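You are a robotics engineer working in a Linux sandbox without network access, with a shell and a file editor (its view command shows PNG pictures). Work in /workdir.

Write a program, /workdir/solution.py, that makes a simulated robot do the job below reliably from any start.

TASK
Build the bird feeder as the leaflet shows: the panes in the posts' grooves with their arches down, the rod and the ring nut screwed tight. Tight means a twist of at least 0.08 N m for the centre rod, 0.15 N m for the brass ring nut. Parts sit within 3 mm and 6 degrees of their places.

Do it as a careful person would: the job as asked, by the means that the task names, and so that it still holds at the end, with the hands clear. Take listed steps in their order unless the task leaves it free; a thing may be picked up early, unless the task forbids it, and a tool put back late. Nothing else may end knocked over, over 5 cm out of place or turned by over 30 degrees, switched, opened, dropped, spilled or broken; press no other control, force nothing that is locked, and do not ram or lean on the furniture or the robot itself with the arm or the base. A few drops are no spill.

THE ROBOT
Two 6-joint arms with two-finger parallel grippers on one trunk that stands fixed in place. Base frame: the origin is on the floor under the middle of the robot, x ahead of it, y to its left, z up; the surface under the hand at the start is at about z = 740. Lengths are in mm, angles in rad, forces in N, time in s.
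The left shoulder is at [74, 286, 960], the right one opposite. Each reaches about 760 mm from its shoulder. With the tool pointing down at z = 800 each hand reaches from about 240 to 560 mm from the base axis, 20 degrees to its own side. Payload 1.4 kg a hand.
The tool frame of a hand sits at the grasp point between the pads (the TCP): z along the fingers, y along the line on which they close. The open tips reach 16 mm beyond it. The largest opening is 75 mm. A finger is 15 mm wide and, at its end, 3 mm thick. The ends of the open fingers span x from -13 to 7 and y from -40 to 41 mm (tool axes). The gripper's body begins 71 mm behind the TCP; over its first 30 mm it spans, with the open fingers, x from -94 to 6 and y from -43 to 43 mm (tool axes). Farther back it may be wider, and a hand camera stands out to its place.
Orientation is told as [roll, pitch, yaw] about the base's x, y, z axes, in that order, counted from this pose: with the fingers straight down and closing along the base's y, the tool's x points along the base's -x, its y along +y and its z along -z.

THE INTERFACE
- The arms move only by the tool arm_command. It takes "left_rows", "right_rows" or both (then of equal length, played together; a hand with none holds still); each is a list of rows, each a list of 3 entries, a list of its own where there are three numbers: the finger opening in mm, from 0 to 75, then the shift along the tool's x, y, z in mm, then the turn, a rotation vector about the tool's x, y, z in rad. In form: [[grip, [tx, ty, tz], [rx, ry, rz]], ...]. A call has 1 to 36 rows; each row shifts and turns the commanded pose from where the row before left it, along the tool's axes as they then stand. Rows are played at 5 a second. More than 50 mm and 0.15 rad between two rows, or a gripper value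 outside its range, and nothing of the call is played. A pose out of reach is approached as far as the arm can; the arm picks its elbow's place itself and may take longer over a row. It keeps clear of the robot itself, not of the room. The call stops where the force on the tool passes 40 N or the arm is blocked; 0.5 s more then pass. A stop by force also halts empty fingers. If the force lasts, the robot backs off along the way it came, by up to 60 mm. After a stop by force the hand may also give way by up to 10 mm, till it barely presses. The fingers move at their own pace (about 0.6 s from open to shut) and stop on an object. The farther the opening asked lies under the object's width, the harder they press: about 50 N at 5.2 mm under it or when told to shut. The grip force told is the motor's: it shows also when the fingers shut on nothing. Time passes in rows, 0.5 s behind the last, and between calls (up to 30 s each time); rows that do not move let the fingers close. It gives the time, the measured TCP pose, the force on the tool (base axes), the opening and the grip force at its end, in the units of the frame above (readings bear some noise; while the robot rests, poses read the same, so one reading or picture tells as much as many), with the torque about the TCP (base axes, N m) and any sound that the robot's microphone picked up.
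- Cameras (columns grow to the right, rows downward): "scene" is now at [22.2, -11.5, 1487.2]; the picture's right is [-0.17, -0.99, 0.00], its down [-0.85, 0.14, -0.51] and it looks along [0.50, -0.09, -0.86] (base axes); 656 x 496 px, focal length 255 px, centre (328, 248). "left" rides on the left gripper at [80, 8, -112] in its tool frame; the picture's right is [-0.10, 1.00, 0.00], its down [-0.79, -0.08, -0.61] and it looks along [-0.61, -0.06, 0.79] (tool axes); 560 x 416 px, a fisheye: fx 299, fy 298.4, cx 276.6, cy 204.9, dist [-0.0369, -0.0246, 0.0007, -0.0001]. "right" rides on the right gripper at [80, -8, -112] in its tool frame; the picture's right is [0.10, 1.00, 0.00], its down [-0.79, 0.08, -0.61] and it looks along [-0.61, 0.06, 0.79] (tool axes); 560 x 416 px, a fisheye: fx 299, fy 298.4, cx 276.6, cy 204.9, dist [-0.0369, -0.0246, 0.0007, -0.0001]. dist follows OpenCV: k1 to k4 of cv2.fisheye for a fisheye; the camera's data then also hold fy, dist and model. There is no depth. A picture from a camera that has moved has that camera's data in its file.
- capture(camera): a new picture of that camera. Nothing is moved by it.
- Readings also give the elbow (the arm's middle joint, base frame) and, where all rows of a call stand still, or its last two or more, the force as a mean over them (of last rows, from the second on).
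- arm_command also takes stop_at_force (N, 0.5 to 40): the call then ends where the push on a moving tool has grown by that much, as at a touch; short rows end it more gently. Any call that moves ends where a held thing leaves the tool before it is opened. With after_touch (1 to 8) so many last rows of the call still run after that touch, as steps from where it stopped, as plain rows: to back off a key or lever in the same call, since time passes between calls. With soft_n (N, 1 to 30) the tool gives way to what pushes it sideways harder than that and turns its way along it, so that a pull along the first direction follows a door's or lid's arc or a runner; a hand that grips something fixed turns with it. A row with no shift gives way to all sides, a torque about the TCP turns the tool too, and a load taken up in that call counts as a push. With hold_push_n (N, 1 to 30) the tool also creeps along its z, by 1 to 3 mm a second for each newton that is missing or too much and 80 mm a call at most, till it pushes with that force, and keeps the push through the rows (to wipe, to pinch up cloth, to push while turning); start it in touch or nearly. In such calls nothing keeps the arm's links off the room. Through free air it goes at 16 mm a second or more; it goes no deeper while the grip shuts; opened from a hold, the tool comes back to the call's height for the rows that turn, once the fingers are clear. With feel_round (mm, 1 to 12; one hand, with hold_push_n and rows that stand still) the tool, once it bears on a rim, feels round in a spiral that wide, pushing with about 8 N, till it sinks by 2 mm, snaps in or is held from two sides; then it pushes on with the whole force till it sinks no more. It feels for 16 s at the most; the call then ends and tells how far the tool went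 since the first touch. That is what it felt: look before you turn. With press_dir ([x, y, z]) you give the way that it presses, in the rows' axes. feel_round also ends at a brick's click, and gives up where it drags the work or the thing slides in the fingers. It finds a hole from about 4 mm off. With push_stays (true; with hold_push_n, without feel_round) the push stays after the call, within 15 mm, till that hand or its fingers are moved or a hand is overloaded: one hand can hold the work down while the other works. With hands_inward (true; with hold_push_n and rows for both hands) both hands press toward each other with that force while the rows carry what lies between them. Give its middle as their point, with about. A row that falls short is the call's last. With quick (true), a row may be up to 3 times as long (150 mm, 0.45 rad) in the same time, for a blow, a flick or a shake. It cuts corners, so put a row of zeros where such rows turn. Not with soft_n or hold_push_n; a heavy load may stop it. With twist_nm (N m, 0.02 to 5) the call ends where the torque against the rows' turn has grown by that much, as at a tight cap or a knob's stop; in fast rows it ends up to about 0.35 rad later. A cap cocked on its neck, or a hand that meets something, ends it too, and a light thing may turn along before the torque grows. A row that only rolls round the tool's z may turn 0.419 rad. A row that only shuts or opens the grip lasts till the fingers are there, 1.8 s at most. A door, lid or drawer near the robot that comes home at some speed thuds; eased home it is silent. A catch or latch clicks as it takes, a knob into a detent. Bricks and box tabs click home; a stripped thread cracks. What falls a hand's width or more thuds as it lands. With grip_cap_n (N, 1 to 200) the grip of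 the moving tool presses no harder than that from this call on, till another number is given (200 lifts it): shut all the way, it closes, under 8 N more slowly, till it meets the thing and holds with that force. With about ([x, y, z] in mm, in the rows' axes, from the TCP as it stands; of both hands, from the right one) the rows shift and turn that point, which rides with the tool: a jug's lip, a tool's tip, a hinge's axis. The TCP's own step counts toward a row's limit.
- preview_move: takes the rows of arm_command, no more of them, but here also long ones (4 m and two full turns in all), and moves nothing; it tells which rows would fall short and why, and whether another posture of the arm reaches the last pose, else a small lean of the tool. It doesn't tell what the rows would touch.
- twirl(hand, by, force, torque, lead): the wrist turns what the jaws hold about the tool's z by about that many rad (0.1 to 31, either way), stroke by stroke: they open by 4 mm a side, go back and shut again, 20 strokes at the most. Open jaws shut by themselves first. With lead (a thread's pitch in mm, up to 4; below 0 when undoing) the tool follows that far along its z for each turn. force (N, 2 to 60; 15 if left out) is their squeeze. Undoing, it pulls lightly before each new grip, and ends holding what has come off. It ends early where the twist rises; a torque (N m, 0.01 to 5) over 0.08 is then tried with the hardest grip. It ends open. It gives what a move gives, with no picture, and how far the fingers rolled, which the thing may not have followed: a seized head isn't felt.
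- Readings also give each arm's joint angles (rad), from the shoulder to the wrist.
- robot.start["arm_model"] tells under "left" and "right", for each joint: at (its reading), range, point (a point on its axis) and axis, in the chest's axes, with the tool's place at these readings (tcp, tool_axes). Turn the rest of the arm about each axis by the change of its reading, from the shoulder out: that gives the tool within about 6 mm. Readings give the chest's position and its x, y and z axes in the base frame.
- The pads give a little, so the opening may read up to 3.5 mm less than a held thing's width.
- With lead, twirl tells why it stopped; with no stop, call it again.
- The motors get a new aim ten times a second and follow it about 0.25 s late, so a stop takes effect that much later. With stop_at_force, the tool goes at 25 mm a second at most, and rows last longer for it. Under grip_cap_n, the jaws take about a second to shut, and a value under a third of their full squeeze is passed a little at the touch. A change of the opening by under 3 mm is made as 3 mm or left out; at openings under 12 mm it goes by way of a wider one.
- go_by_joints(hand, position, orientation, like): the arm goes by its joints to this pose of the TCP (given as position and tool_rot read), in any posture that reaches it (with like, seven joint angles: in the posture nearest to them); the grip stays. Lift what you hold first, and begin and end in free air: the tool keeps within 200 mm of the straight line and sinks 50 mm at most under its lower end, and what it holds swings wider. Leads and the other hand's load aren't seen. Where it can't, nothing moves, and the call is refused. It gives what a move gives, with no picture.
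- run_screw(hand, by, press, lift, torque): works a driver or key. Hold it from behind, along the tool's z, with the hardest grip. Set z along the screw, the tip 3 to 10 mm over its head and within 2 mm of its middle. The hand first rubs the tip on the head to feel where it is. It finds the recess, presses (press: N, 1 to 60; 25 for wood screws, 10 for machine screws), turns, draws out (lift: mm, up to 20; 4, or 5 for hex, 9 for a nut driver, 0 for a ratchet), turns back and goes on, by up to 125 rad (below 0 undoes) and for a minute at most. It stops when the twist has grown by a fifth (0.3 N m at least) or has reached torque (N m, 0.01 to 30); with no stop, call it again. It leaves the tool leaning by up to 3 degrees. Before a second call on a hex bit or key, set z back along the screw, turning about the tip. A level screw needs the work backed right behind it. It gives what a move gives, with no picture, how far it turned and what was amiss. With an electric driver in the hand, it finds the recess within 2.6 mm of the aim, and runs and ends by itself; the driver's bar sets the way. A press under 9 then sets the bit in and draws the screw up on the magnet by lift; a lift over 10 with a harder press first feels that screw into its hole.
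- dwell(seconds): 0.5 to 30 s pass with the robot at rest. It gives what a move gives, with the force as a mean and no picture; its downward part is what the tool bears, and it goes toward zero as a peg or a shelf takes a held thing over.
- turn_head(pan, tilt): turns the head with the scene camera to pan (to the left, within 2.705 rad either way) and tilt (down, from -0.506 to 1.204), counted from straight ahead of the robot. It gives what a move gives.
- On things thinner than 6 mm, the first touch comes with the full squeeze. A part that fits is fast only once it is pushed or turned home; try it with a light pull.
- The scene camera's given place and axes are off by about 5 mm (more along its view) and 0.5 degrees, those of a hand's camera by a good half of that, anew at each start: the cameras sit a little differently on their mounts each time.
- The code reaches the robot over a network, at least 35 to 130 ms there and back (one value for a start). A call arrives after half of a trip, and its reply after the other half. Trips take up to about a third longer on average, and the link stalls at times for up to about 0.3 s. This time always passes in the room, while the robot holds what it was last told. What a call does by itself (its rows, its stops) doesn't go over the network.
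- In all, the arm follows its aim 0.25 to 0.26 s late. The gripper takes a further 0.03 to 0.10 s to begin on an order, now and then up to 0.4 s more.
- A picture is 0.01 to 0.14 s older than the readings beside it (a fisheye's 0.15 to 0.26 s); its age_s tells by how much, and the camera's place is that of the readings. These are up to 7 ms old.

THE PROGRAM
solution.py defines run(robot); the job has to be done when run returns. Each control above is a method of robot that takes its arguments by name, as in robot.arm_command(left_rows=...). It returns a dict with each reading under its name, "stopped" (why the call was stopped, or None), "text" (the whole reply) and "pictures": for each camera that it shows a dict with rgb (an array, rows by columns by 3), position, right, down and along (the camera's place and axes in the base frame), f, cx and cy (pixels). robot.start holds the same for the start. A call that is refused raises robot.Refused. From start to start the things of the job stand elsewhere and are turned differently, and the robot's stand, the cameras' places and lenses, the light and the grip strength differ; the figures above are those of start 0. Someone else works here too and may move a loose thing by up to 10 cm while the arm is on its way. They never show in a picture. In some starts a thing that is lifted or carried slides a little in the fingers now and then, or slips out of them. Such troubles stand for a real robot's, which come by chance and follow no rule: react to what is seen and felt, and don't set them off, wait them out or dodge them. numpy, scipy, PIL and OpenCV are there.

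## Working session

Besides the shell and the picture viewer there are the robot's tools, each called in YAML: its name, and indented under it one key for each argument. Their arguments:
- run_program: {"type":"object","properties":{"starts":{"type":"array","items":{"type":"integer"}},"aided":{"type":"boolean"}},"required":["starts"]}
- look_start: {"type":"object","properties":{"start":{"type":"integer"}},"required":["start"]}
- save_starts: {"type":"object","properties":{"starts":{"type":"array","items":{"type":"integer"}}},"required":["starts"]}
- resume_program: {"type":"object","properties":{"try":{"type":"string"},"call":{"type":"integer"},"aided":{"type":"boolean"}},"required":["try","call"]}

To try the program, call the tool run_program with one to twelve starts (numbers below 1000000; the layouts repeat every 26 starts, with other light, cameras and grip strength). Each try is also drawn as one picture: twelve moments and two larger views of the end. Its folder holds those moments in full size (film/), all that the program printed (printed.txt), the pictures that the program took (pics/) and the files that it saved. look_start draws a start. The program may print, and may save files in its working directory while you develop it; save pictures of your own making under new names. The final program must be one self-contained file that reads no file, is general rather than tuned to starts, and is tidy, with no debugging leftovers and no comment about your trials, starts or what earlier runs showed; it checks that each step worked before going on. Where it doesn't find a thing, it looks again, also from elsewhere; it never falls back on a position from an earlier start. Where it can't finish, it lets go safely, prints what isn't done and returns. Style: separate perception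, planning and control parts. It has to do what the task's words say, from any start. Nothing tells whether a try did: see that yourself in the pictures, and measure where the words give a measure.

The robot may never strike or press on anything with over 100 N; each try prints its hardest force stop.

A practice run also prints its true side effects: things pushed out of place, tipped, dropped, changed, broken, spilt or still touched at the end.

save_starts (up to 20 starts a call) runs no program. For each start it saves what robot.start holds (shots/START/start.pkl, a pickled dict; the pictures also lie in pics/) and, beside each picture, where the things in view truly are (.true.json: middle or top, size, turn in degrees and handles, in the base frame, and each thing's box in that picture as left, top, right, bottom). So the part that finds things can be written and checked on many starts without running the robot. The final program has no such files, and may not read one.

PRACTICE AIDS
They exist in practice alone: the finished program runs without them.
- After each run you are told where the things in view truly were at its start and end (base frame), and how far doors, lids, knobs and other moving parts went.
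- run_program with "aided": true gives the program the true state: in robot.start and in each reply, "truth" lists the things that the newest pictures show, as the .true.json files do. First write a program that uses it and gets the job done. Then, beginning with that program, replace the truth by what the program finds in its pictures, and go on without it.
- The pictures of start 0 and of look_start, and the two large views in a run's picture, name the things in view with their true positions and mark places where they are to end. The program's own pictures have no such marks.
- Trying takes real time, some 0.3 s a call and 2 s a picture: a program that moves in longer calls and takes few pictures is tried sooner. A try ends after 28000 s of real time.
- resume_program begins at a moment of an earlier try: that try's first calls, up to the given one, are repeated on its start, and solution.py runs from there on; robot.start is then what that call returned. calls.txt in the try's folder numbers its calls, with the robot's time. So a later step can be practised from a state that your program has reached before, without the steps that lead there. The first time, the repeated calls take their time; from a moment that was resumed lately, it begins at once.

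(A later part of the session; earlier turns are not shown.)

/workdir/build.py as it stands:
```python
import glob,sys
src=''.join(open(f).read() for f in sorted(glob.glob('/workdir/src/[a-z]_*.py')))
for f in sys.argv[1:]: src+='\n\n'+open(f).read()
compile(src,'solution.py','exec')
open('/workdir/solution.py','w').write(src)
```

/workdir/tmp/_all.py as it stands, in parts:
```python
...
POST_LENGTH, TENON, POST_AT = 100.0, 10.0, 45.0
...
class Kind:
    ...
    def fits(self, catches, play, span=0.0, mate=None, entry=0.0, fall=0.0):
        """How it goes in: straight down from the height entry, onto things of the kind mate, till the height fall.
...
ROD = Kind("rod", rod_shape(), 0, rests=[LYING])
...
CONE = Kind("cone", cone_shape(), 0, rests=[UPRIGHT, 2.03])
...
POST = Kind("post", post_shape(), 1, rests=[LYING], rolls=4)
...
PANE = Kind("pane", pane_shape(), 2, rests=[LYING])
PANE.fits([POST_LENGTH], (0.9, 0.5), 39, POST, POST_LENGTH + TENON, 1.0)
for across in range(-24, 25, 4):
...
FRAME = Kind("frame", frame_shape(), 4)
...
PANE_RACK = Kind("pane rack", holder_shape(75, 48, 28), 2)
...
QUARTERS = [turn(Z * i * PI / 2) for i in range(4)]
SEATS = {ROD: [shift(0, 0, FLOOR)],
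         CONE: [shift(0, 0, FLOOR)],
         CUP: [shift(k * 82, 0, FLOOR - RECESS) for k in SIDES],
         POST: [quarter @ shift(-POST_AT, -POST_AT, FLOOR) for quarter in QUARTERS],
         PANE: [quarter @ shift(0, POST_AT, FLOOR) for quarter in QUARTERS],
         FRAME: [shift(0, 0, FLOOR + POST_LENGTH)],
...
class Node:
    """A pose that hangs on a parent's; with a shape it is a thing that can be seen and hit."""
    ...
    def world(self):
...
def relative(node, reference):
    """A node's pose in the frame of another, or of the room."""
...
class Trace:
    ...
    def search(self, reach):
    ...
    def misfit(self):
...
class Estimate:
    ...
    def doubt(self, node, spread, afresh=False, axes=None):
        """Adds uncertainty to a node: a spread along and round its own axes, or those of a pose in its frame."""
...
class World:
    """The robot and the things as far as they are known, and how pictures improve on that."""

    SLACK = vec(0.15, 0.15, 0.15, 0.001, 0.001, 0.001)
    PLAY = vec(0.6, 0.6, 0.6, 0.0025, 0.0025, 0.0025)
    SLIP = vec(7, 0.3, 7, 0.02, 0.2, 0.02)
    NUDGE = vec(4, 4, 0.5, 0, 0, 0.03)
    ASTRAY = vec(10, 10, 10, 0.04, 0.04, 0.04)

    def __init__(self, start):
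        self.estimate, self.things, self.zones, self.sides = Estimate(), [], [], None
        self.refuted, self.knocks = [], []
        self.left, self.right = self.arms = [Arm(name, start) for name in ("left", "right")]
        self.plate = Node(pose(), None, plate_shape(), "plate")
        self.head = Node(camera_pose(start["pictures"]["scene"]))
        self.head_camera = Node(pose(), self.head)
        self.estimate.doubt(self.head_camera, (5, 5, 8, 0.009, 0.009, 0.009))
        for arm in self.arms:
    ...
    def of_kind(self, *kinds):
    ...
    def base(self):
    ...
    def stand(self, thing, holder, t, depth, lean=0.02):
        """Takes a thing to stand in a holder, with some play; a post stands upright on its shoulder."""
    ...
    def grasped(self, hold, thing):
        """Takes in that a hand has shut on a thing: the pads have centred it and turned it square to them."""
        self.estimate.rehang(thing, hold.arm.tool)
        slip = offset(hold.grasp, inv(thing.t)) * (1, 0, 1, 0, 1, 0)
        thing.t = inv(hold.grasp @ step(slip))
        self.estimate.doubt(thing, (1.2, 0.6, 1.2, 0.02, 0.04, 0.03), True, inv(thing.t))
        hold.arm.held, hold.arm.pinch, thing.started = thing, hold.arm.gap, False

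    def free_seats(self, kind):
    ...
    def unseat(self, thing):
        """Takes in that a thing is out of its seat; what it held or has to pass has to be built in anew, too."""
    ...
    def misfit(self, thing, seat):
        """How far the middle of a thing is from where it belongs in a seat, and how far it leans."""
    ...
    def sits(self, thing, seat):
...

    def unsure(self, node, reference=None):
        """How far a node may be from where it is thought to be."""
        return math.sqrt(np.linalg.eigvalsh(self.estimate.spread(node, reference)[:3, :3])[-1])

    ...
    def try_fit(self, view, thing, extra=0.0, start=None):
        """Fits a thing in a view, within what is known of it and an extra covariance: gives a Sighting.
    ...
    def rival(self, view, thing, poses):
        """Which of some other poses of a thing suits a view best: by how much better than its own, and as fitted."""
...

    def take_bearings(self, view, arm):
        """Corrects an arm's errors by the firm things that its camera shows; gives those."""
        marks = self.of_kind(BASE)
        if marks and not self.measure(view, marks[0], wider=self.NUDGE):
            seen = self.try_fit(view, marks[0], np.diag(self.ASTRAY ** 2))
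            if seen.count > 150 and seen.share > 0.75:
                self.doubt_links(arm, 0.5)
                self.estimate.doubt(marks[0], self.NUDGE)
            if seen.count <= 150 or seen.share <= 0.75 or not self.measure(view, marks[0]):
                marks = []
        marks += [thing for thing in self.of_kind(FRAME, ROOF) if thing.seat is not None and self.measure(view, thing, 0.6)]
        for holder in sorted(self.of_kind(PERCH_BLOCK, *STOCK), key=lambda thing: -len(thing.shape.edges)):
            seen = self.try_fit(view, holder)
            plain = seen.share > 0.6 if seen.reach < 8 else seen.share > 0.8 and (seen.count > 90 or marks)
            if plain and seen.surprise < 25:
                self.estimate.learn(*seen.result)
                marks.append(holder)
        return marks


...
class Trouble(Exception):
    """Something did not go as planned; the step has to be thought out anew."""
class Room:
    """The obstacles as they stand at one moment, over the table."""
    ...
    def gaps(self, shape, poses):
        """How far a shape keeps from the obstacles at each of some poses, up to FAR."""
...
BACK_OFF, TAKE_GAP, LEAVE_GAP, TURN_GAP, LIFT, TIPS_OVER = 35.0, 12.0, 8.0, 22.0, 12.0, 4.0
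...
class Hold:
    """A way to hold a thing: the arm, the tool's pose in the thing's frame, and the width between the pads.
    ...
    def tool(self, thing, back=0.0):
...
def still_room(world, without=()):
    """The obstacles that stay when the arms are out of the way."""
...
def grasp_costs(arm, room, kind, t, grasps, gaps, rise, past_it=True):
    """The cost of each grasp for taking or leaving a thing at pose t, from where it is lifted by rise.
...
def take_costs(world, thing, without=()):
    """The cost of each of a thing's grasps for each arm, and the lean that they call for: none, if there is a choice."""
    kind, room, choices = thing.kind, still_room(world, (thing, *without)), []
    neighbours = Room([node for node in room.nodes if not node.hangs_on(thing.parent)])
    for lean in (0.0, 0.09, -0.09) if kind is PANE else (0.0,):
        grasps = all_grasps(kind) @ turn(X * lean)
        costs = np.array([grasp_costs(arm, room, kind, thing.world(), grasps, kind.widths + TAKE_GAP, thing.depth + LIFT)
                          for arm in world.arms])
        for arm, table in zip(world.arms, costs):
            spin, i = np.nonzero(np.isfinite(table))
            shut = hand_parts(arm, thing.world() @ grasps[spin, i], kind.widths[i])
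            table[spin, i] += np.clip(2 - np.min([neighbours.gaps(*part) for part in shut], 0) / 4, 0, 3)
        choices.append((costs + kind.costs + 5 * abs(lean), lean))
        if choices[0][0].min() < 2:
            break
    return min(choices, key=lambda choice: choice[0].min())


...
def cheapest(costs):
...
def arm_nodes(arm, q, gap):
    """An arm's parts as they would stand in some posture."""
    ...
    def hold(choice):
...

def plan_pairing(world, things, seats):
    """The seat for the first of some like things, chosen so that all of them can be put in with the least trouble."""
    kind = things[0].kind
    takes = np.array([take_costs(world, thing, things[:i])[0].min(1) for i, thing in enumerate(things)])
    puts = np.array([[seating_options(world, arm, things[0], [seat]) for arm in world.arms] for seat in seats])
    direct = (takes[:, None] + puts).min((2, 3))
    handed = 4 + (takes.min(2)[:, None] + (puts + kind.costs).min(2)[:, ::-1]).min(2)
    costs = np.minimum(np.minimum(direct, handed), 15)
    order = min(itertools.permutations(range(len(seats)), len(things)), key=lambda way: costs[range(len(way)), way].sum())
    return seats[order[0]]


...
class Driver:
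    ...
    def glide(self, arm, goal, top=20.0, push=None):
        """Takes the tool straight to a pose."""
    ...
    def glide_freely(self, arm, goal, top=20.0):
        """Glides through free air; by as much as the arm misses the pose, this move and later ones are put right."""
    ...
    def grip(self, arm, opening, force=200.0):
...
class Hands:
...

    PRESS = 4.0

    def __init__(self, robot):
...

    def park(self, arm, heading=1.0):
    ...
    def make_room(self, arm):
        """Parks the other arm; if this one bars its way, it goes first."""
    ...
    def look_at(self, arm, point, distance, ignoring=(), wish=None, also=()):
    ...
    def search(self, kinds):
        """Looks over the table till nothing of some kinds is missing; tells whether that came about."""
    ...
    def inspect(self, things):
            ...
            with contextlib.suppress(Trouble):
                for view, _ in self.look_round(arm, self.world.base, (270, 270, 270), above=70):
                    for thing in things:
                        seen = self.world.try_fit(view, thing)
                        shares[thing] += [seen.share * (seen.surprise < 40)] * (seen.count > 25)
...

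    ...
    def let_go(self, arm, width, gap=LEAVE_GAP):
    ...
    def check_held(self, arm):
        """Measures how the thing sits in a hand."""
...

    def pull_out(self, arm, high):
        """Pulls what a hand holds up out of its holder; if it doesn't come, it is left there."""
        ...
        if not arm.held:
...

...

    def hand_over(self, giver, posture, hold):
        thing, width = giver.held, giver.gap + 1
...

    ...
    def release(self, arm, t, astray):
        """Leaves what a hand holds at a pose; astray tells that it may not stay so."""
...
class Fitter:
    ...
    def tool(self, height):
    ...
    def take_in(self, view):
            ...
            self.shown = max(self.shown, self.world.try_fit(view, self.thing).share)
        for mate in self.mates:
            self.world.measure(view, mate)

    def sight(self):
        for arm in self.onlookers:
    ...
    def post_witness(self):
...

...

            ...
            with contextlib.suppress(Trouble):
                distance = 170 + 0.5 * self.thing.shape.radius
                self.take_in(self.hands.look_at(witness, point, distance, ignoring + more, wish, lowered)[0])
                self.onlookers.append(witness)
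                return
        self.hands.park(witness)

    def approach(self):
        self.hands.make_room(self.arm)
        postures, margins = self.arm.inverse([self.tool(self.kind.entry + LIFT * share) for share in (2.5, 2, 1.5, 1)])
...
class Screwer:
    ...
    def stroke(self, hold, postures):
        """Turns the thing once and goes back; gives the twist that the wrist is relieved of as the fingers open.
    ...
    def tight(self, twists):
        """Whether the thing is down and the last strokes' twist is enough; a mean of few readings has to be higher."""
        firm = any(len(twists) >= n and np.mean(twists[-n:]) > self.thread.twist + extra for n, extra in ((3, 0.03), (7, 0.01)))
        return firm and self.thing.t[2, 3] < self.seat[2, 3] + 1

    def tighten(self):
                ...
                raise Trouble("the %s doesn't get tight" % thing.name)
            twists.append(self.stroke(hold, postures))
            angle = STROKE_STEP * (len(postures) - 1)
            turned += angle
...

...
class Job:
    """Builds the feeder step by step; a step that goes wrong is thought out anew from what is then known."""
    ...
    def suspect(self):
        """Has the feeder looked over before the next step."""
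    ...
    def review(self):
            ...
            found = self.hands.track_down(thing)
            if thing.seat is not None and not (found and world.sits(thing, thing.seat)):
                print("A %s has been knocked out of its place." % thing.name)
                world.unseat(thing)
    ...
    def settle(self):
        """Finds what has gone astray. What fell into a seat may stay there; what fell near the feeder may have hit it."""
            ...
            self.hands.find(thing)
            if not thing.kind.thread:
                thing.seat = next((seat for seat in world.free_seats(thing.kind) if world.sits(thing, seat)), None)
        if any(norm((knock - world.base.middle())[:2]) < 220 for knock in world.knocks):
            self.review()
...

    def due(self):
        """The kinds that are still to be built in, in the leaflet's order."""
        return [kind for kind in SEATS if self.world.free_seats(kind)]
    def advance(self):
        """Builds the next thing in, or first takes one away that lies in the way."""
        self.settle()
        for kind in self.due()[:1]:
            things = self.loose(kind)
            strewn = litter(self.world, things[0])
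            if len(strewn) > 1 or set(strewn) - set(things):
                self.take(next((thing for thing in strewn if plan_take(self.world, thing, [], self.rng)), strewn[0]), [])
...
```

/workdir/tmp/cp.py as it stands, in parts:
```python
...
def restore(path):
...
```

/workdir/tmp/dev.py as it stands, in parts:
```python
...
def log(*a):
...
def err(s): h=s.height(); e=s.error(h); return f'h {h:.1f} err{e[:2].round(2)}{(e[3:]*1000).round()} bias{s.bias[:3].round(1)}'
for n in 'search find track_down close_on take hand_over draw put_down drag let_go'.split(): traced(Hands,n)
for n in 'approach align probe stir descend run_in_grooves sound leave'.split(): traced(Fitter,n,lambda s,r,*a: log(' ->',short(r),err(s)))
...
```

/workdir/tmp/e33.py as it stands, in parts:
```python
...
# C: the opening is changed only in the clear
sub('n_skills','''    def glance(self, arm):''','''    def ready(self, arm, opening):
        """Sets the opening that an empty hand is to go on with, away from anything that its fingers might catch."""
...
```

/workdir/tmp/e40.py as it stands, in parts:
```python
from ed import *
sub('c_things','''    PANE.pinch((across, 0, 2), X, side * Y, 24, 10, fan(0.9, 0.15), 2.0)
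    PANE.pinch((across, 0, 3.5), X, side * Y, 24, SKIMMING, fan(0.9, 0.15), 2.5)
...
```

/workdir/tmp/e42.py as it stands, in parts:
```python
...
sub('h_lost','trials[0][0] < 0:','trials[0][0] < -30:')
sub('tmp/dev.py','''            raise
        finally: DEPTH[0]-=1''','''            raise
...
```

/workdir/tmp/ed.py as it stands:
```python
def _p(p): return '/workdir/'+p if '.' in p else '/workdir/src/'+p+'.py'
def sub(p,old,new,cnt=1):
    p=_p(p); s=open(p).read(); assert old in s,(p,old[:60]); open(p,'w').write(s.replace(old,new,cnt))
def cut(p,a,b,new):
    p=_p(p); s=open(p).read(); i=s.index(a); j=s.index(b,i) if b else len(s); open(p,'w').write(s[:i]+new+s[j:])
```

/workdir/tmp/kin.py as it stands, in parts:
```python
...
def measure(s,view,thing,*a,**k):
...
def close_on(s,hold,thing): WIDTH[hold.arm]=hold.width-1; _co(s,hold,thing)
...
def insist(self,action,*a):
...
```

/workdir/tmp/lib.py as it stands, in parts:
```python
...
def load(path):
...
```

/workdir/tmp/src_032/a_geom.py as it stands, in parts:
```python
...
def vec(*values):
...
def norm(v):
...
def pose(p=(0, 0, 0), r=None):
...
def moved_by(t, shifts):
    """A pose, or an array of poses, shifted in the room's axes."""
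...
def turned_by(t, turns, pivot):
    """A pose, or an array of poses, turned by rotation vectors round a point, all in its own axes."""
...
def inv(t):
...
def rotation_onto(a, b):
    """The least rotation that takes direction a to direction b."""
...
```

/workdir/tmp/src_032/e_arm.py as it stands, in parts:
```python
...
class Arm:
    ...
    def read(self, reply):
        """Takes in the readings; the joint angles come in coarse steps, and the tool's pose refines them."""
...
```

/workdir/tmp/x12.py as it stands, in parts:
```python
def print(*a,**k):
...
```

```bash
cd /workdir/tmp; OMP_NUM_THREADS=1 python3 - <<'E'
from lib import *
L=load('034_start64')
for i in list(range(540,547))+list(range(559,565))+list(range(598,604)):
    n,a,r=L[i][:3]
    if 'right_position' in r: print(i,len(a.get('right_rows',[])),np.round(r['right_position'],1),np.round(r['right_tool_rot'],3),'F',np.round(r['right_force']),'M',r['right_moment'],'gap',r['right_finger_gap'],'cmd',np.round(np.sum([x[1] for x in a.get('right_rows',[[0,[0,0,0]]])],0),1),(r.get('stopped') or '')[:20])
E
grep -h "stuck" ../runs/03*/printed.txt | sort | uniq -c; grep -l "stuck" ../runs/0[23]*/printed.txt; grep -n "take right\[.* -\?[1-9] .*\] pane\|take left\[.* -\?[1-9] .*\] pane" ../runs/03[24]*/dev.txt | grep "z\[[^ ]* *-\?0\.[0-9]*[1-9]" | cut -c9-120 | head -20
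```

```text
540 3 [ 576.4 -307.4  863.7] [ 0.147  0.066 -1.522] F [ 2. -1.  1.] M [-0.02, 0.0, -0.02] gap 15.0 cmd [ 1.4 -1.  14.3] 
541 4 [ 579.4 -307.7  842.8] [ 0.15   0.067 -1.522] F [-6.  1.  0.] M [-0.01, -0.02, 0.02] gap 15.0 cmd [-1.9 -2.1 26. ] 
542 1 [ 578.1 -307.8  842.2] [ 0.14   0.066 -1.518] F [-1.  0.  1.] M [-0.14, 0.59, 0.1] gap 3.4 cmd [0. 0. 0.] 
543 6 [ 577.5 -308.3  844.3] [ 0.103  0.059 -1.525] F [ 3. -0. -9.] M [0.12, 0.73, 0.27] gap 2.9 cmd [  2.2   5.2 -38.1] 
544 3 [ 578.  -309.7  843. ] [ 0.135  0.056 -1.526] F [ 6.  0. -1.] M [-0.04, 0.76, 0.11] gap 3.2 cmd [-5.2 -4.5 33.1] 
545 1 [ 578.1 -309.6  843.1] [ 0.135  0.056 -1.526] F [-0.  1.  0.] M [-0.02, 0.03, -0.02] gap 18.4 cmd [0. 0. 0.] 
546 4 [ 572.8 -311.7  877.6] [ 0.136  0.054 -1.532] F [-4. -0. -2.] M [-0.02, -0.03, 0.03] gap 18.4 cmd [ -0.4  -0.3 -37.2] 
559 3 [ 577.3 -316.8  862.6] [-0.225 -0.349  1.639] F [ 2. -0. -0.] M [-0.01, 0.0, -0.02] gap 15.3 cmd [-1.9  5.6 12.9] 
560 4 [ 580.4 -309.5  844.6] [-0.218 -0.346  1.63 ] F [-1. -0.  0.] M [-0.01, -0.02, 0.01] gap 15.3 cmd [ 1.6  2.3 24.8] 
561 1 [ 581.3 -309.6  844.5] [-0.223 -0.342  1.641] F [-1. -1.  0.] M [0.05, 0.53, 0.32] gap 4.1 cmd [0. 0. 0.] 
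562 6 [ 580.7 -309.1  846.8] [-0.192 -0.341  1.649] F [  3.  -0. -11.] M [0.1, 0.66, 0.28] gap 3.7 cmd [-14.9 -10.8 -38.8] 
563 3 [ 581.2 -309.1  845.1] [-0.218 -0.339  1.658] F [ 3. -0.  3.] M [0.01, 0.64, 0.38] gap 3.9 cmd [15.4  8.2 33.1] 
564 1 [ 579.9 -310.5  844.7] [-0.218 -0.342  1.637] F [-0.  0.  0.] M [-0.01, 0.02, 0.0] gap 18.9 cmd [0. 0. 0.] 
598 2 [ 578.2 -277.1  828.5] [ 0.096 -0.362 -1.532] F [ 2.  1. -1.] M [0.0, 0.01, 0.01] gap 15.0 cmd [ 0.1 -1.4 -3.4] 
599 4 [ 580.9 -284.   809.4] [ 0.093 -0.363 -1.522] F [-4. -0.  1.] M [-0.02, 0.01, 0.01] gap 15.0 cmd [ 1.7 -2.  26.4] 
600 1 [ 579.5 -284.5  809.4] [ 0.085 -0.358 -1.53 ] F [4. 1. 2.] M [-0.17, 2.19, -0.69] gap 3.6 cmd [0. 0. 0.] 
601 6 [ 578.9 -282.8  812.4] [ 0.056 -0.349 -1.527] F [  7.   0. -10.] M [0.12, 0.97, -0.15] gap 2.7 cmd [-14.6   4.7 -41.3] 
602 3 [ 579.5 -284.1  810.4] [ 0.079 -0.349 -1.529] F [10.  1. -0.] M [-0.03, 1.82, -0.45] gap 3.2 cmd [11.9 -3.4 35.2] 
603 1 [ 579.4 -284.2  809.7] [ 0.079 -0.349 -1.529] F [ 3. -0.  0.] M [0.05, 0.05, 0.01] gap 18.2 cmd [0. 0. 0.] 
      1 <run_path>.Trouble: the pane is stuck ['1 x pane']
      7 Trying again: the pane is stuck
../runs/032_start35/printed.txt
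../runs/034_start64/printed.txt
```

```bash
cd /workdir/tmp; cat > g7.py <<'E'
from cp import *
import glob,re
Room.FAR=90.
for name in sorted(os.path.basename(r) for r in glob.glob('/workdir/runs/03[234]_start*')+glob.glob('/workdir/runs/026_start*')):
    try: L=load(name)
    except Exception: continue
    hits=[i for i,x in enumerate(L) if 'would meet the other' in (x[2].get('text') or '')]
    if not hits: continue
    W=restore(name+'/'+os.path.basename(sorted(glob.glob(f'/workdir/runs/{name}/cp*.pkl'))[1])).world
    for i in hits:
        W.read(L[i][2]); a,b=W.arms; names=['tool','case','f1','f2','upper','fore','wrist']
        for nominal in (0,):
            A=arm_nodes(a,a.q,a.gap); B=arm_nodes(b,b.q,b.gap)
            res=sorted((round(float(Room([y]).gaps(x.shape,x.world()[None])[0])),names[j],names[k]) for j,x in enumerate(A) for k,y in enumerate(B))
        print(name,i,re.search(r'short by [\d.]+',L[i][2]['text']).group(),res[:3])
E
OMP_NUM_THREADS=1 python3 g7.py; sed -n '/^class Arm/,/def read/p' ../src/e_arm.py
```

```text
032_start33 298 short by 3.0 [(25, 'f2', 'wrist'), (25, 'tool', 'wrist'), (26, 'f2', 'fore')]
032_start33 300 short by 4.0 [(19, 'tool', 'wrist'), (20, 'f2', 'wrist'), (27, 'f2', 'fore')]
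032_start33 685 short by 7.0 [(15, 'tool', 'tool'), (16, 'f1', 'tool'), (16, 'tool', 'case')]
032_start33 688 short by 16.0 [(14, 'tool', 'case'), (21, 'wrist', 'case'), (23, 'f1', 'case')]
032_start39 310 short by 10.0 [(26, 'f2', 'fore'), (26, 'f2', 'wrist'), (26, 'tool', 'wrist')]
034_start59 756 short by 3.0 [(11, 'tool', 'case'), (12, 'wrist', 'case'), (17, 'f1', 'f2')]
034_start62 205 short by 5.0 [(26, 'f1', 'f1'), (32, 'f2', 'f1'), (39, 'f2', 'tool')]
034_start62 353 short by 4.0 [(11, 'tool', 'fore'), (13, 'tool', 'wrist'), (14, 'f2', 'fore')]
034_start66 204 short by 5.0 [(31, 'wrist', 'fore'), (37, 'f2', 'f2'), (37, 'f2', 'tool')]
034_start66 236 short by 3.0 [(33, 'wrist', 'fore'), (37, 'wrist', 'upper'), (39, 'f1', 'case')]
034_start68 62 short by 19.0 [(16, 'wrist', 'fore'), (34, 'wrist', 'upper'), (41, 'tool', 'tool')]
034_start68 580 short by 10.0 [(-4, 'wrist', 'f1'), (-3, 'wrist', 'tool'), (5, 'fore', 'f1')]
034_start69 398 short by 5.0 [(27, 'f2', 'tool'), (29, 'wrist', 'fore'), (35, 'f1', 'f1')]
034_start69 1147 short by 9.0 [(35, 'wrist', 'fore'), (43, 'f2', 'tool'), (44, 'wrist', 'upper')]
class Arm:
    """An arm as a chain of nodes. Its readings follow the nominal chain, its true pose the calibrated one."""

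    OFFSET, RISE, UPPER, FORE, WRIST, TOOL = 20.0, 41.0, 264.0, vec(-60, 0, 245), 74.0, vec(43.9, 0, 166.4)
    STIFFNESS = vec(80, 80, 80, 11, 10, 10)
    MOST_BEND = 2.7

    def __init__(self, name, start):
        model = start["arm_model"][name]
        self.name, self.side = name, 1 if name == "left" else -1
        self.real = [i for i, (low, high) in enumerate(model["range"]) if high > low]
        self.low, self.high = np.array(model["range"])[self.real].T
        self.high[2] = self.MOST_BEND
        self.foot = np.add(model["point"][0], start["chest position"])
        self.axes = np.array([-self.side * Z, Y, Y, Y, -self.side * X, Y])
        flange = turn(X * self.side * PI / 2) @ pose(self.TOOL)
        self.nominal = [pose(self.foot), shift(self.OFFSET, 0, self.RISE), pose(Z * self.UPPER), pose(self.FORE),
                        pose(Z * self.WRIST), pose(), flange]
        limbs = {1: limb_shape(((0, 0, 0), (0, 0, self.UPPER + 20), 42)),
                 2: limb_shape(((-55, 0, -10), self.FORE, 36)),
                 3: limb_shape(((0, -36, 0), (0, 36, 0), 32), ((-92, 0, self.WRIST), (-30, 0, self.WRIST), 30),
                               ((-30, 0, 0), (-55, 0, 50), 26))}
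        self.links, self.joints, parent = [], [], None
        for i in range(6):
            self.links.append(Node(self.nominal[i], parent))
            parent = Node(pose(), self.links[-1], limbs.get(i), "arm")
            self.joints.append(parent)
        self.tool = Node(flange, parent, gripper_shape(), "gripper")
        self.fingers = [Node(pose(), self.tool, finger_shape(side), "finger") for side in (1, -1)]
        self.case = Node(pose(), self.tool, camera_shape(self.side), "camera")
        self.body = [self.joints[i] for i in limbs] + [self.tool, self.case] + self.fingers
        self.q, self.gap, self.held, self.pinch = np.zeros(6), 0.0, None, 0.0
        self.read(start)
        self.camera = Node(inv(self.reading) @ camera_pose(start["pictures"][name]), self.tool)

    def read(self, reply):
```

```bash
cd /workdir/tmp; cat f4.py | head -20; for s in 68 69 63; do echo $s; grep "stroke\|TROUBLE the rod\| tighten" ../runs/034_start$s/dev.txt | awk '{if ($3=="stroke") printf "%s:%s ", $4,$6; else printf "\n"}' | cut -c1-420 | head -7; echo; done
```

```text
import sys,re,glob,numpy as np
for d in sorted(sum([glob.glob(f'../runs/{a}*/dev.txt') for a in sys.argv[1:]],[])):
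    out=[]; cur=None; F=0; last=None
    for l in open(d):
        if ' tighten' in l: cur=[]; out.append(cur)
        m=re.search(r'grip \((\S+)\) (\w+) .*gap([\d.]+) F ([\d.]+) M (\S+) (\S+) spring (\S+)',l)
        if m:
            if m.group(1)=='0': F=float(m.group(4)); g=float(m.group(3)); side=m.group(2)[0]
            else: last=(float(m.group(5))-float(m.group(6)),float(m.group(7)))
        m=re.search(r'stroke (\d+) twist (\S+)',l)
        if m and cur is not None: cur.append((float(m.group(2)),F,g,side,*last))
    for c in out:
        if c: print(d.split('/')[2][4:],c[-1][3],'F%.0f g%.1f'%c[-1][1:3],'M %.3f S %.3f'%(np.mean([x[4] for x in c[-3:]]),np.mean([x[5] for x in c[-3:]])),' '.join('%d'%round(100*x[0]) for x in c))
68

44:0.023 44:0.044 44:0.02 44:0.048 44:-0.006 44:0.009 44:0.06 44:0.037 44:0.034 44:0.027 44:0.021 44:0.111 44:0.08 44:0.057 44:0.031 44:0.068 44:0.024 44:-0.012 44:0.059 44:0.023 44:0.091 44:0.068 44:0.072 44:0.015 44:0.046 

44:0.031 44:0.083 44:0.079 44:0.052 44:0.034 44:0.056 44:0.102 44:0.074 44:0.058 44:0.003 44:0.042 44:0.11 44:0.121 44:0.062 44:0.029 44:0.051 44:0.058 44:0.036 44:0.034 44:0.075 44:0.057 44:0.036 44:0.055 44:0.021 44:0.117 

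44:0.039 44:0.068 44:0.035 44:0.06 44:0.046 44:0.121 44:0.041 44:0.05 44:0.046 44:0.057 44:0.063 44:0.064 44:0.094 44:0.065 44:0.071 44:0.037 44:0.05 44:0.086 44:0.044 44:0.13 44:0.096 44:0.078 44:0.077 44:0.062 44:0.073 


69

44:0.013 44:0.015 44:0.003 44:0.025 44:0.005 44:0.003 44:0.001 44:0.014 44:0.022 44:-0.014 44:0.101 44:0.088 44:0.085 44:0.042 44:0.092 44:0.067 44:0.097 44:0.07 44:0.094 44:0.052 44:0.129 44:0.054 44:0.06 44:0.117 44:0.084 

44:0.09 44:0.097 44:0.048 44:0.08 44:0.084 44:0.031 44:0.071 44:0.145 44:0.035 44:0.09 44:0.066 44:0.055 44:0.108 44:0.04 44:0.088 44:0.071 44:0.068 44:0.106 44:0.037 44:0.073 44:0.075 44:0.04 44:0.077 44:0.078 44:0.041 

44:0.261 44:0.234 44:0.305 
44:0.021 44:0.063 44:0.036 44:-0.054 44:-0.008 44:-0.009 44:0.002 44:0.021 44:0.07 44:0.015 44:0.177 44:0.153 44:0.231 

63

44:0.01 44:0.046 44:0.0 44:0.015 44:0.028 44:0.022 44:0.038 44:-0.01 44:0.019 44:0.018 44:0.2 44:0.188 
44:0.034 44:0.023 44:0.002 44:-0.008 44:0.084 44:0.055 44:0.044 44:0.051 44:0.003 44:0.035 44:0.269 44:0.239 
```

```bash
cd /workdir; cp -r src tmp/src_034; cd tmp; cat > e1.py <<'E'
from ed import *
sub('c_things',"PANE.fits([POST_LENGTH], (0.9, 0.5), 39, POST, POST_LENGTH + TENON, 1.0)","PANE.fits([POST_LENGTH], (0.9, 0.5), 39, POST, POST_LENGTH + TENON)")
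sub('f_world',"""    ASTRAY = vec(10, 10, 10, 0.04, 0.04, 0.04)
""","""    ASTRAY = vec(10, 10, 10, 0.04, 0.04, 0.04)
    TIPPINGS = np.array([pose()] + [turned_by(pose(), 0.23 * quarter[:3, 1], 7.85 * quarter[:3, 0]) for quarter in QUARTERS])
""")
sub('f_world',"hold.arm.held, hold.arm.pinch, thing.started = thing, hold.arm.gap, False","hold.arm.held, hold.arm.pinch, thing.started = thing, min(hold.arm.gap, hold.width), False")
sub('f_world',"""    def unsure(self, node""","""    def tipped(self):
        \"\"\"The posts that lean in their holes.\"\"\"
        return [post for post in self.of_kind(POST) if post.seat is not None and self.misfit(post, post.seat)[1] > 0.12]

    def unsure(self, node""")
sub('f_world',"""    def take_bearings(self""","""    def check_posts(self, view):
        \"\"\"Takes in if a view shows that a post has tipped over its shoulder's edge, as far as its hole lets it.\"\"\"
        for post in self.of_kind(POST):
            if post.seat is not None and post.parent is self.base and self.try_fit(view, post).share < 0.55:
                gain, t = self.rival(view, post, post.seat @ self.TIPPINGS)
                if gain > 45:
                    self.stand(post, self.base, t, TENON)
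                    self.estimate.doubt(post, (0, 0, 0, 0.02, 0.02, 0))

    def take_bearings(self""")
sub('j_grasp',"""    for lean in (0.0, 0.09, -0.09) if kind is PANE else (0.0,):
""","""    racked = thing.parent is not None and thing.parent.kind is PANE_RACK
    for lean in (0.0, 0.09, -0.09, 0.15, -0.15, 0.21, -0.21)[:7 if racked else 3 if kind is PANE else 1]:
""")
sub('j_grasp',"""        if choices[0][0].min() < 2:
""","""        if min(costs.min() for costs, _ in choices) < 2 + 10 * abs(lean):
""")
sub('j_grasp',"""def plan_pairing(""",'''def plan_righting(world, post):
    """How an empty hand sets a tipped post upright: its hold and the tool's pose at the end; or None."""
    t, room = post.world(), still_room(world, [post])
    upright = pose((world.base.world() @ post.seat)[:3, 3], rotation_onto(t[:3, 2], Z) @ t[:3, :3])
    arms = [arm for arm in world.arms if not arm.held]
    costs = [POST.costs + sum(grasp_costs(arm, room, POST, each, POST.grasps, POST.widths + TAKE_GAP, 0)
                              for each in (t, upright)) for arm in arms]
    if not np.isfinite(costs).any():
        return None
    arm, i = cheapest(costs)
    return Hold(arms[arm], POST.grasps[i], POST.widths[i]), upright


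def plan_pairing(''')
cut('n_skills',"    def pull_out(self","    def hand_over(",'''    def pull_out(self, hold, high):
        """Pulls what a hand holds up out of its holder; if it doesn't come, it is left there.

        One that the holder keeps from turning square to the pads would jam under a hard squeeze.
        """
        arm = hold.arm
        thing, low, askew = arm.held, arm.tool.world(), arm.gap > hold.width - 0.3
        if askew:
            self.driver.grip(arm, 0, self.GENTLE_SQUEEZE)
        with contextlib.suppress(Trouble):
            self.driver.glide(arm, high, 8)
        if not arm.held:
            raise Trouble("the %s slipped out of the fingers" % thing.name)
        if (arm.tool.world() - low)[2, 3] < thing.depth - 12:
            with contextlib.suppress(Trouble):
                self.driver.glide(arm, low, 8)
            thing.misses += 1
            self.release(arm, thing.world(), True)
            raise Trouble("the %s is stuck" % thing.name)
        if askew:
            self.driver.glide_freely(arm, high, 8)
            self.driver.grip(arm, 0, thing.kind.squeeze)

    def take(self, hold, thing):
        arm = hold.arm
        self.make_room(arm)
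        self.close_on(hold, thing)
        self.world.grasped(hold, thing)
        high = moved_by(arm.tool.world(), (thing.depth + LIFT) * Z)
        if thing.depth > 15:
            self.pull_out(hold, high)
        self.driver.glide_freely(arm, high, 8)
        self.check_held(arm)

    def set_upright(self, post, hold, upright):
        """Swings a tipped post back onto its shoulder, and looks at it."""
        world, arm = self.world, hold.arm
        self.make_room(arm)
        self.close_on(hold, post)
        try:
            self.driver.glide(arm, moved_by(upright, -Z) @ relative(arm.tool, post), 5)
        finally:
            world.stand(post, world.base, post.seat, TENON)
            self.let_go(arm, arm.gap + 1)

''')
sub('n_skills','"""Swings a tipped post back onto its shoulder, and looks at it."""','"""Swings a tipped post back onto its shoulder."""')
sub('n_skills',"    PRESS = 4.0\n","    PRESS, GENTLE_SQUEEZE = 4.0, 12.0\n")
sub('n_skills',"""above=70):
                    for thing in things:""","""above=70):
                    self.world.check_posts(view)
                    for thing in things:""")
sub('o_fit',"""        for mate in self.mates:
            self.world.measure(view, mate)

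""","""        if self.kind.mate is POST:
            self.world.check_posts(view)
        for mate in self.mates:
            self.world.measure(view, mate)
        if self.arm.held and set(self.mates) & set(self.world.tipped()):
            raise Trouble("a post has tipped over")

""")
sub('o_fit',"""                distance = 170 + 0.5 * self.thing.shape.radius
                self.take_in(self.hands.look_at(witness, point, distance, ignoring + more, wish, lowered)[0])
                self.onlookers.append(witness)
                return
        self.hands.park(witness)
""","""                distance = 170 + 0.5 * self.thing.shape.radius
                view = self.hands.look_at(witness, point, distance, ignoring + more, wish, lowered)[0]
                break
        else:
            return self.hands.park(witness)
        self.onlookers.append(witness)
        self.take_in(view)
""")
sub('o_fit',"""            twists.append(self.stroke(hold, postures))
""","""            # The twist that is left at a stroke's end varies with where it ends.
            postures = postures[:len(postures) - min(sum(np.less(twists, self.thread.twist)) % 7, len(postures) // 4)]
            twists.append(self.stroke(hold, postures))
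""")
sub('o_fit',"""        firm = any(len(twists) >= n and np.mean(twists[-n:]) > self.thread.twist + extra for n, extra in ((3, 0.03), (7, 0.01)))
""","""        firm = any(len(twists) >= count and np.mean(twists[-count:]) > self.thread.twist + extra
                   for count, extra in ((2, 0.06), (3, 0.03), (7, 0.01)))
""")
sub('p_job',"""            if thing.seat is not None and not (found and world.sits(thing, thing.seat)):
""","""            if thing.seat is not None and not (found and world.stays(thing)):
""")
sub('f_world',"""    def tipped(self):
""","""    def stays(self, thing):
        \"\"\"Whether a thing that was built in sits in its seat or, if it is a post, at least stands in its hole.\"\"\"
        t = inv(thing.seat) @ relative(thing, self.base)
        return self.sits(thing, thing.seat) or (thing.kind is POST and norm(t[:3, 3]) < 5 and 0.9 < t[2, 2] < 0.99)

    def tipped(self):
""")
sub('p_job',"""    def due(self):
""","""    def right(self, post):
        \"\"\"Sets a tipped post upright where it stands; failing that, it has to be built in anew.\"\"\"
        print("A post has tipped over.")
        plan = post.misses < 4 and plan_righting(self.world, post)
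        post.misses += 1
        self.suspect()
        if plan:
            self.hands.set_upright(post, *plan)
        else:
            self.world.unseat(post)

    def due(self):
""")
sub('p_job',"""        self.settle()
        for kind in self.due()[:1]:
""","""        self.settle()
        for post in self.world.tipped()[:1]:
            return self.right(post)
        for kind in self.due()[:1]:
""")
sub('p_job','''"""Builds the next thing in, or first takes one away that lies in the way."""''','''"""Builds the next thing in, or first rights a post or takes a thing away that lies in the way."""''')
E
python3 e1.py; cd ..; sed -n 100,110p src/a_geom.py; cat tmp/lib.py | head -20; cat tmp/x11.py; cat tmp/resume.txt
```

```text
    return moved


def turned_by(t, turns, pivot):
    """A pose, or an array of poses, turned by rotation vectors round a point, all in its own axes."""
    steps = np.tile(pose(), turns.shape[:-1] + (1, 1))
    steps[..., :3, :3] = Rotation.from_rotvec(turns.reshape(-1, 3)).as_matrix().reshape(turns.shape + (3,))
    return t @ moved_by(steps, pivot) @ pose(-pivot)


def yaw_of(t):
import glob,pickle,sys,time
_src=''.join(open(f).read() for f in sorted(glob.glob('/workdir/src/[a-z]_*.py')))
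import os
if open('/workdir/tmp/_all.py').read()!=_src: open('/workdir/tmp/_all.%d'%os.getpid(),'w').write(_src); os.replace('/workdir/tmp/_all.%d'%os.getpid(),'/workdir/tmp/_all.py')
from _all import *
np.set_printoptions(precision=3,suppress=True,linewidth=200)
def campose(P): 
    M=np.stack([P['right'],P['down'],P['along']],1); u,_,vt=np.linalg.svd(M); return pose(P['position'],u@vt)
def draw(view,traces,scale=2,crop=None,flip=True):
    im=cv2.resize(view.rgb.astype(np.uint8)[:,:,::-1],None,fx=scale,fy=scale,interpolation=cv2.INTER_CUBIC)
    for tr in traces:
        if not len(tr.points): continue
        now=view.project(carry(tr.thing.world(),tr.points)); ok=(np.abs(tr.misfit())<1)&(tr.strength>0)
        for u,o in zip(now,ok): cv2.circle(im,tuple(np.rint(((u+.5)*scale-.5)*16).astype(int)),14,(0,255,0) if o else (0,0,255),-1,cv2.LINE_AA,4)
    if flip: im=im[::-1,::-1]
    if crop: im=im[int(crop[1]*scale):int(crop[3]*scale),int(crop[0]*scale):int(crop[2]*scale)]
    return np.ascontiguousarray(im)
def grid(ims,cols,out):
    ims=list(ims)
    while len(ims)%cols: ims.append(np.zeros_like(ims[0]))
# draw drill
def script(job,resumed):
    Job.TRIES=3; W=job.world
    if not resumed: job.insist(job.begin)
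    res=[]
    def one(th):
        job.make_sure(th); arm=nearer_arm(W,th.middle()); a=th.middle(); c,start,way=plan_draw(W,arm,th,job.rng)
        if not np.isfinite(c): return res.append(f'{th.name}:none')
        n=REC[0].n; job.hands.draw(arm,th,start,way); job.make_sure(th); d=th.middle()-a
        res.append(f'{th.name}@{n}:r{norm((a-arm.foot)[:2]):.0f},{d@unit(way):.0f}/{norm(way):.0f},side{cross(unit(way),d)[2]:.0f}')
    far=lambda k: max(W.of_kind(k),key=lambda t:norm(t.middle()-nearer_arm(W,t.middle()).foot))
    for k in [PERCH,PERCH,WASHER,NUT,CUP,CONE,FRAME,PANE,POST]:
        try:
            if k in (PANE,POST):
                th=job.loose(k)[0]; arm=job.take(th,[]); job.hands.make_room(arm)
                p=plan_spot(W,arm,swept_room(W.base.t[None]),job.rng); job.hands.put_down(arm,p); th.astray=True; one(th)
            else: th=far(k)
            one(th)
        except Exception as e: log(traceback.format_exc()); res.append(f'{k.name}:{e}')
    print(' '.join(res))
032_start42 898
032_start40 599
032_start43 588
```

```bash
cd /workdir/tmp; cat > e2.py <<'E'
from ed import *
sub('p_job',"""            if not thing.kind.thread:
                thing.seat = next((seat for seat in world.free_seats(thing.kind) if world.sits(thing, seat)), None)
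""","""            if thing.seat is not None and not world.stays(thing):
                world.unseat(thing)
            if thing.seat is None and not thing.kind.thread:
                thing.seat = next((seat for seat in world.free_seats(thing.kind) if world.sits(thing, seat)), None)
""")
sub('tmp/dev.py',"for n in 'search find track_down close_on take hand_over draw put_down drag let_go'.split()","for n in 'search find track_down close_on take hand_over draw put_down drag let_go set_upright pull_out'.split()")
E
python3 e2.py; cat > x13.py <<'E'
# posts, panes and frame only; a post is tipped on purpose to practise righting it
def print(*a,**k):
    import builtins
    if 'file' in k: return builtins.print(*a,**k)
    s=' '.join(map(str,a)); log('SAY',s); builtins.print(REC[0].n,s[:70])
def script(job,resumed):
    W=job.world; H=job.hands; S=int(os.getcwd().split('start')[1].split('_')[0])
    job.insist(job.begin); job.insist(job.place_base)
    for k in (ROD,CONE): W.zones.append(Node(W.base.world()@SEATS[k][0],None,k.shape,'zone'))
    _due=Job.due; Job.due=lambda s:[k for k in _due(s) if k in (POST,PANE,FRAME)]
    def tip():
        panes=[p for p in W.of_kind(PANE) if p.seat is not None]
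        near=lambda post:[p for p in panes if norm((p.seat-post.seat)[:2,3])<70]
        posts=[p for p in W.of_kind(POST) if p.seat is not None and len(near(p))==1]
        if not posts: return
        post=posts[(S+len(panes))%len(posts)]; away=(post.seat-near(post)[0].seat)[:3,3]
        t0=post.t; post.t=max(post.seat@W.TIPPINGS[1:],key=lambda t:t[:3,2]@away); plan=plan_righting(W,post); goal=post.world(); post.t=t0
        if not plan: return print('no plan to tip')
        hold=plan[0]; H.make_room(hold.arm); H.close_on(hold,post); job.driver.glide(hold.arm,goal@relative(hold.arm.tool,post),5); H.let_go(hold.arm,hold.arm.gap+1)
        print('tipped on purpose'); job.suspect()
    todo=[] if S in (64,35) else [1,2]
    for _ in range(20):
        if not job.due(): break
        job.insist(job.advance)
        if todo and 4-len(W.free_seats(PANE))==todo[0]: todo.pop(0); tip()
E
cd ..; python3 build.py tmp/rec.py tmp/dev.py tmp/x13.py; cd tmp; head -30 kin.py; (OMP_NUM_THREADS=1 timeout 500 python3 kin.py 12 14 > k1.txt 2>&1 & OMP_NUM_THREADS=1 timeout 500 python3 kin.py 15 17 > k2.txt 2>&1; wait); tail -n 12 k1.txt k2.txt | cut -c1-200
```

```text
"""kinematic harness: kin.py START [seed] -- runs the planning of the whole job with a perfect robot"""
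from cp import *
import _all,json,os,traceback
from s3 import world_of
NAMES={'green perch':PERCH,'seed cone':CONE,'feeder base':BASE}
class Fake:
    class Refused(Exception): pass
LOG=[]; ROWS=[0]; WIDTH={}
def setq(arm,q,gap=None):
    arm.q=q.copy()
    if gap is not None: arm.gap=gap
    for j,a,x in zip(arm.joints,arm.axes,q): j.t=turn(a*x)
    for f,s in zip(arm.fingers,(1,-1)): f.t=shift(0,s*arm.gap/2,0)
def play(self,arm,postures,**o):
    q=arm.q
    for stop,_ in self._rows(arm,postures): q=np.clip(q,stop-self.DRAG,stop+self.DRAG); ROWS[0]+=1; self.aims[arm]=stop
    ROWS[0]+=3; setq(arm,q,self.grips[arm] or WIDTH.get(arm,0))
Driver.play=play
class V:
    def __init__(s,n): s.n=n
    def eye(s): return s.n.world()[:3,3]
Driver.look=lambda s,n: V((s.world.left if n=='left' else s.world.right).camera)
Driver.turn_head=lambda *a: None
def measure(s,view,thing,*a,**k):
    s.estimate.doubt(thing,(.1,.1,.1,.001,.001,.001),True); return True
Fitter.check_hold=lambda s:0; World.try_fit=lambda s,*a,**k: Sighting(99,1,1,0,0,None,None)
World.rival=lambda s,v,t,p:(0,t.t)
World.measure=measure; World.measure_held=measure; World.unsure=lambda s,n,r=None: math.sqrt(s.estimate.covariance[s.estimate.slots[n],s.estimate.slots[n]][0,0])
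World.take_bearings=lambda s,v,a: [t for t in s.of_kind(BASE) if measure(s,v,t)]
_all.rediscover=lambda w,v,t: measure(w,v,t)
==> k1.txt <==
12 OK   percRv drag site[336.   0.  90.] rodR coneR cupL cupL postR postR postR postR>> paneR paneR paneR paneR>> framL percR rakev percR> percR percR>(blind) percL>(blind) roofL washL nutL> | sim 122
14 OK   framLv cupLv drag site[336.  80.  90.] rodR coneR cupL cupL postR postR postR postR paneR paneR paneR paneR framL percR>(blind) percR> percR percR> roofL washL nutL> | sim 1137 cpu 49

==> k2.txt <==
15 OK   drag site[322.  55.   0.] rodR coneR cupL cupL postR postR postR postR paneR paneR paneR paneR framL percR percR(blind) percR> percL> roofL washL nutL> | sim 1062 cpu 43
17 OK   percRv drag site[322.  50. 180.] rodR coneR cupL cupR(blind) postR postR postR postR paneR paneR paneR paneR framL percR percR> percR> percL>(blind) roofL washL nutL | sim 1082 cpu 48
```

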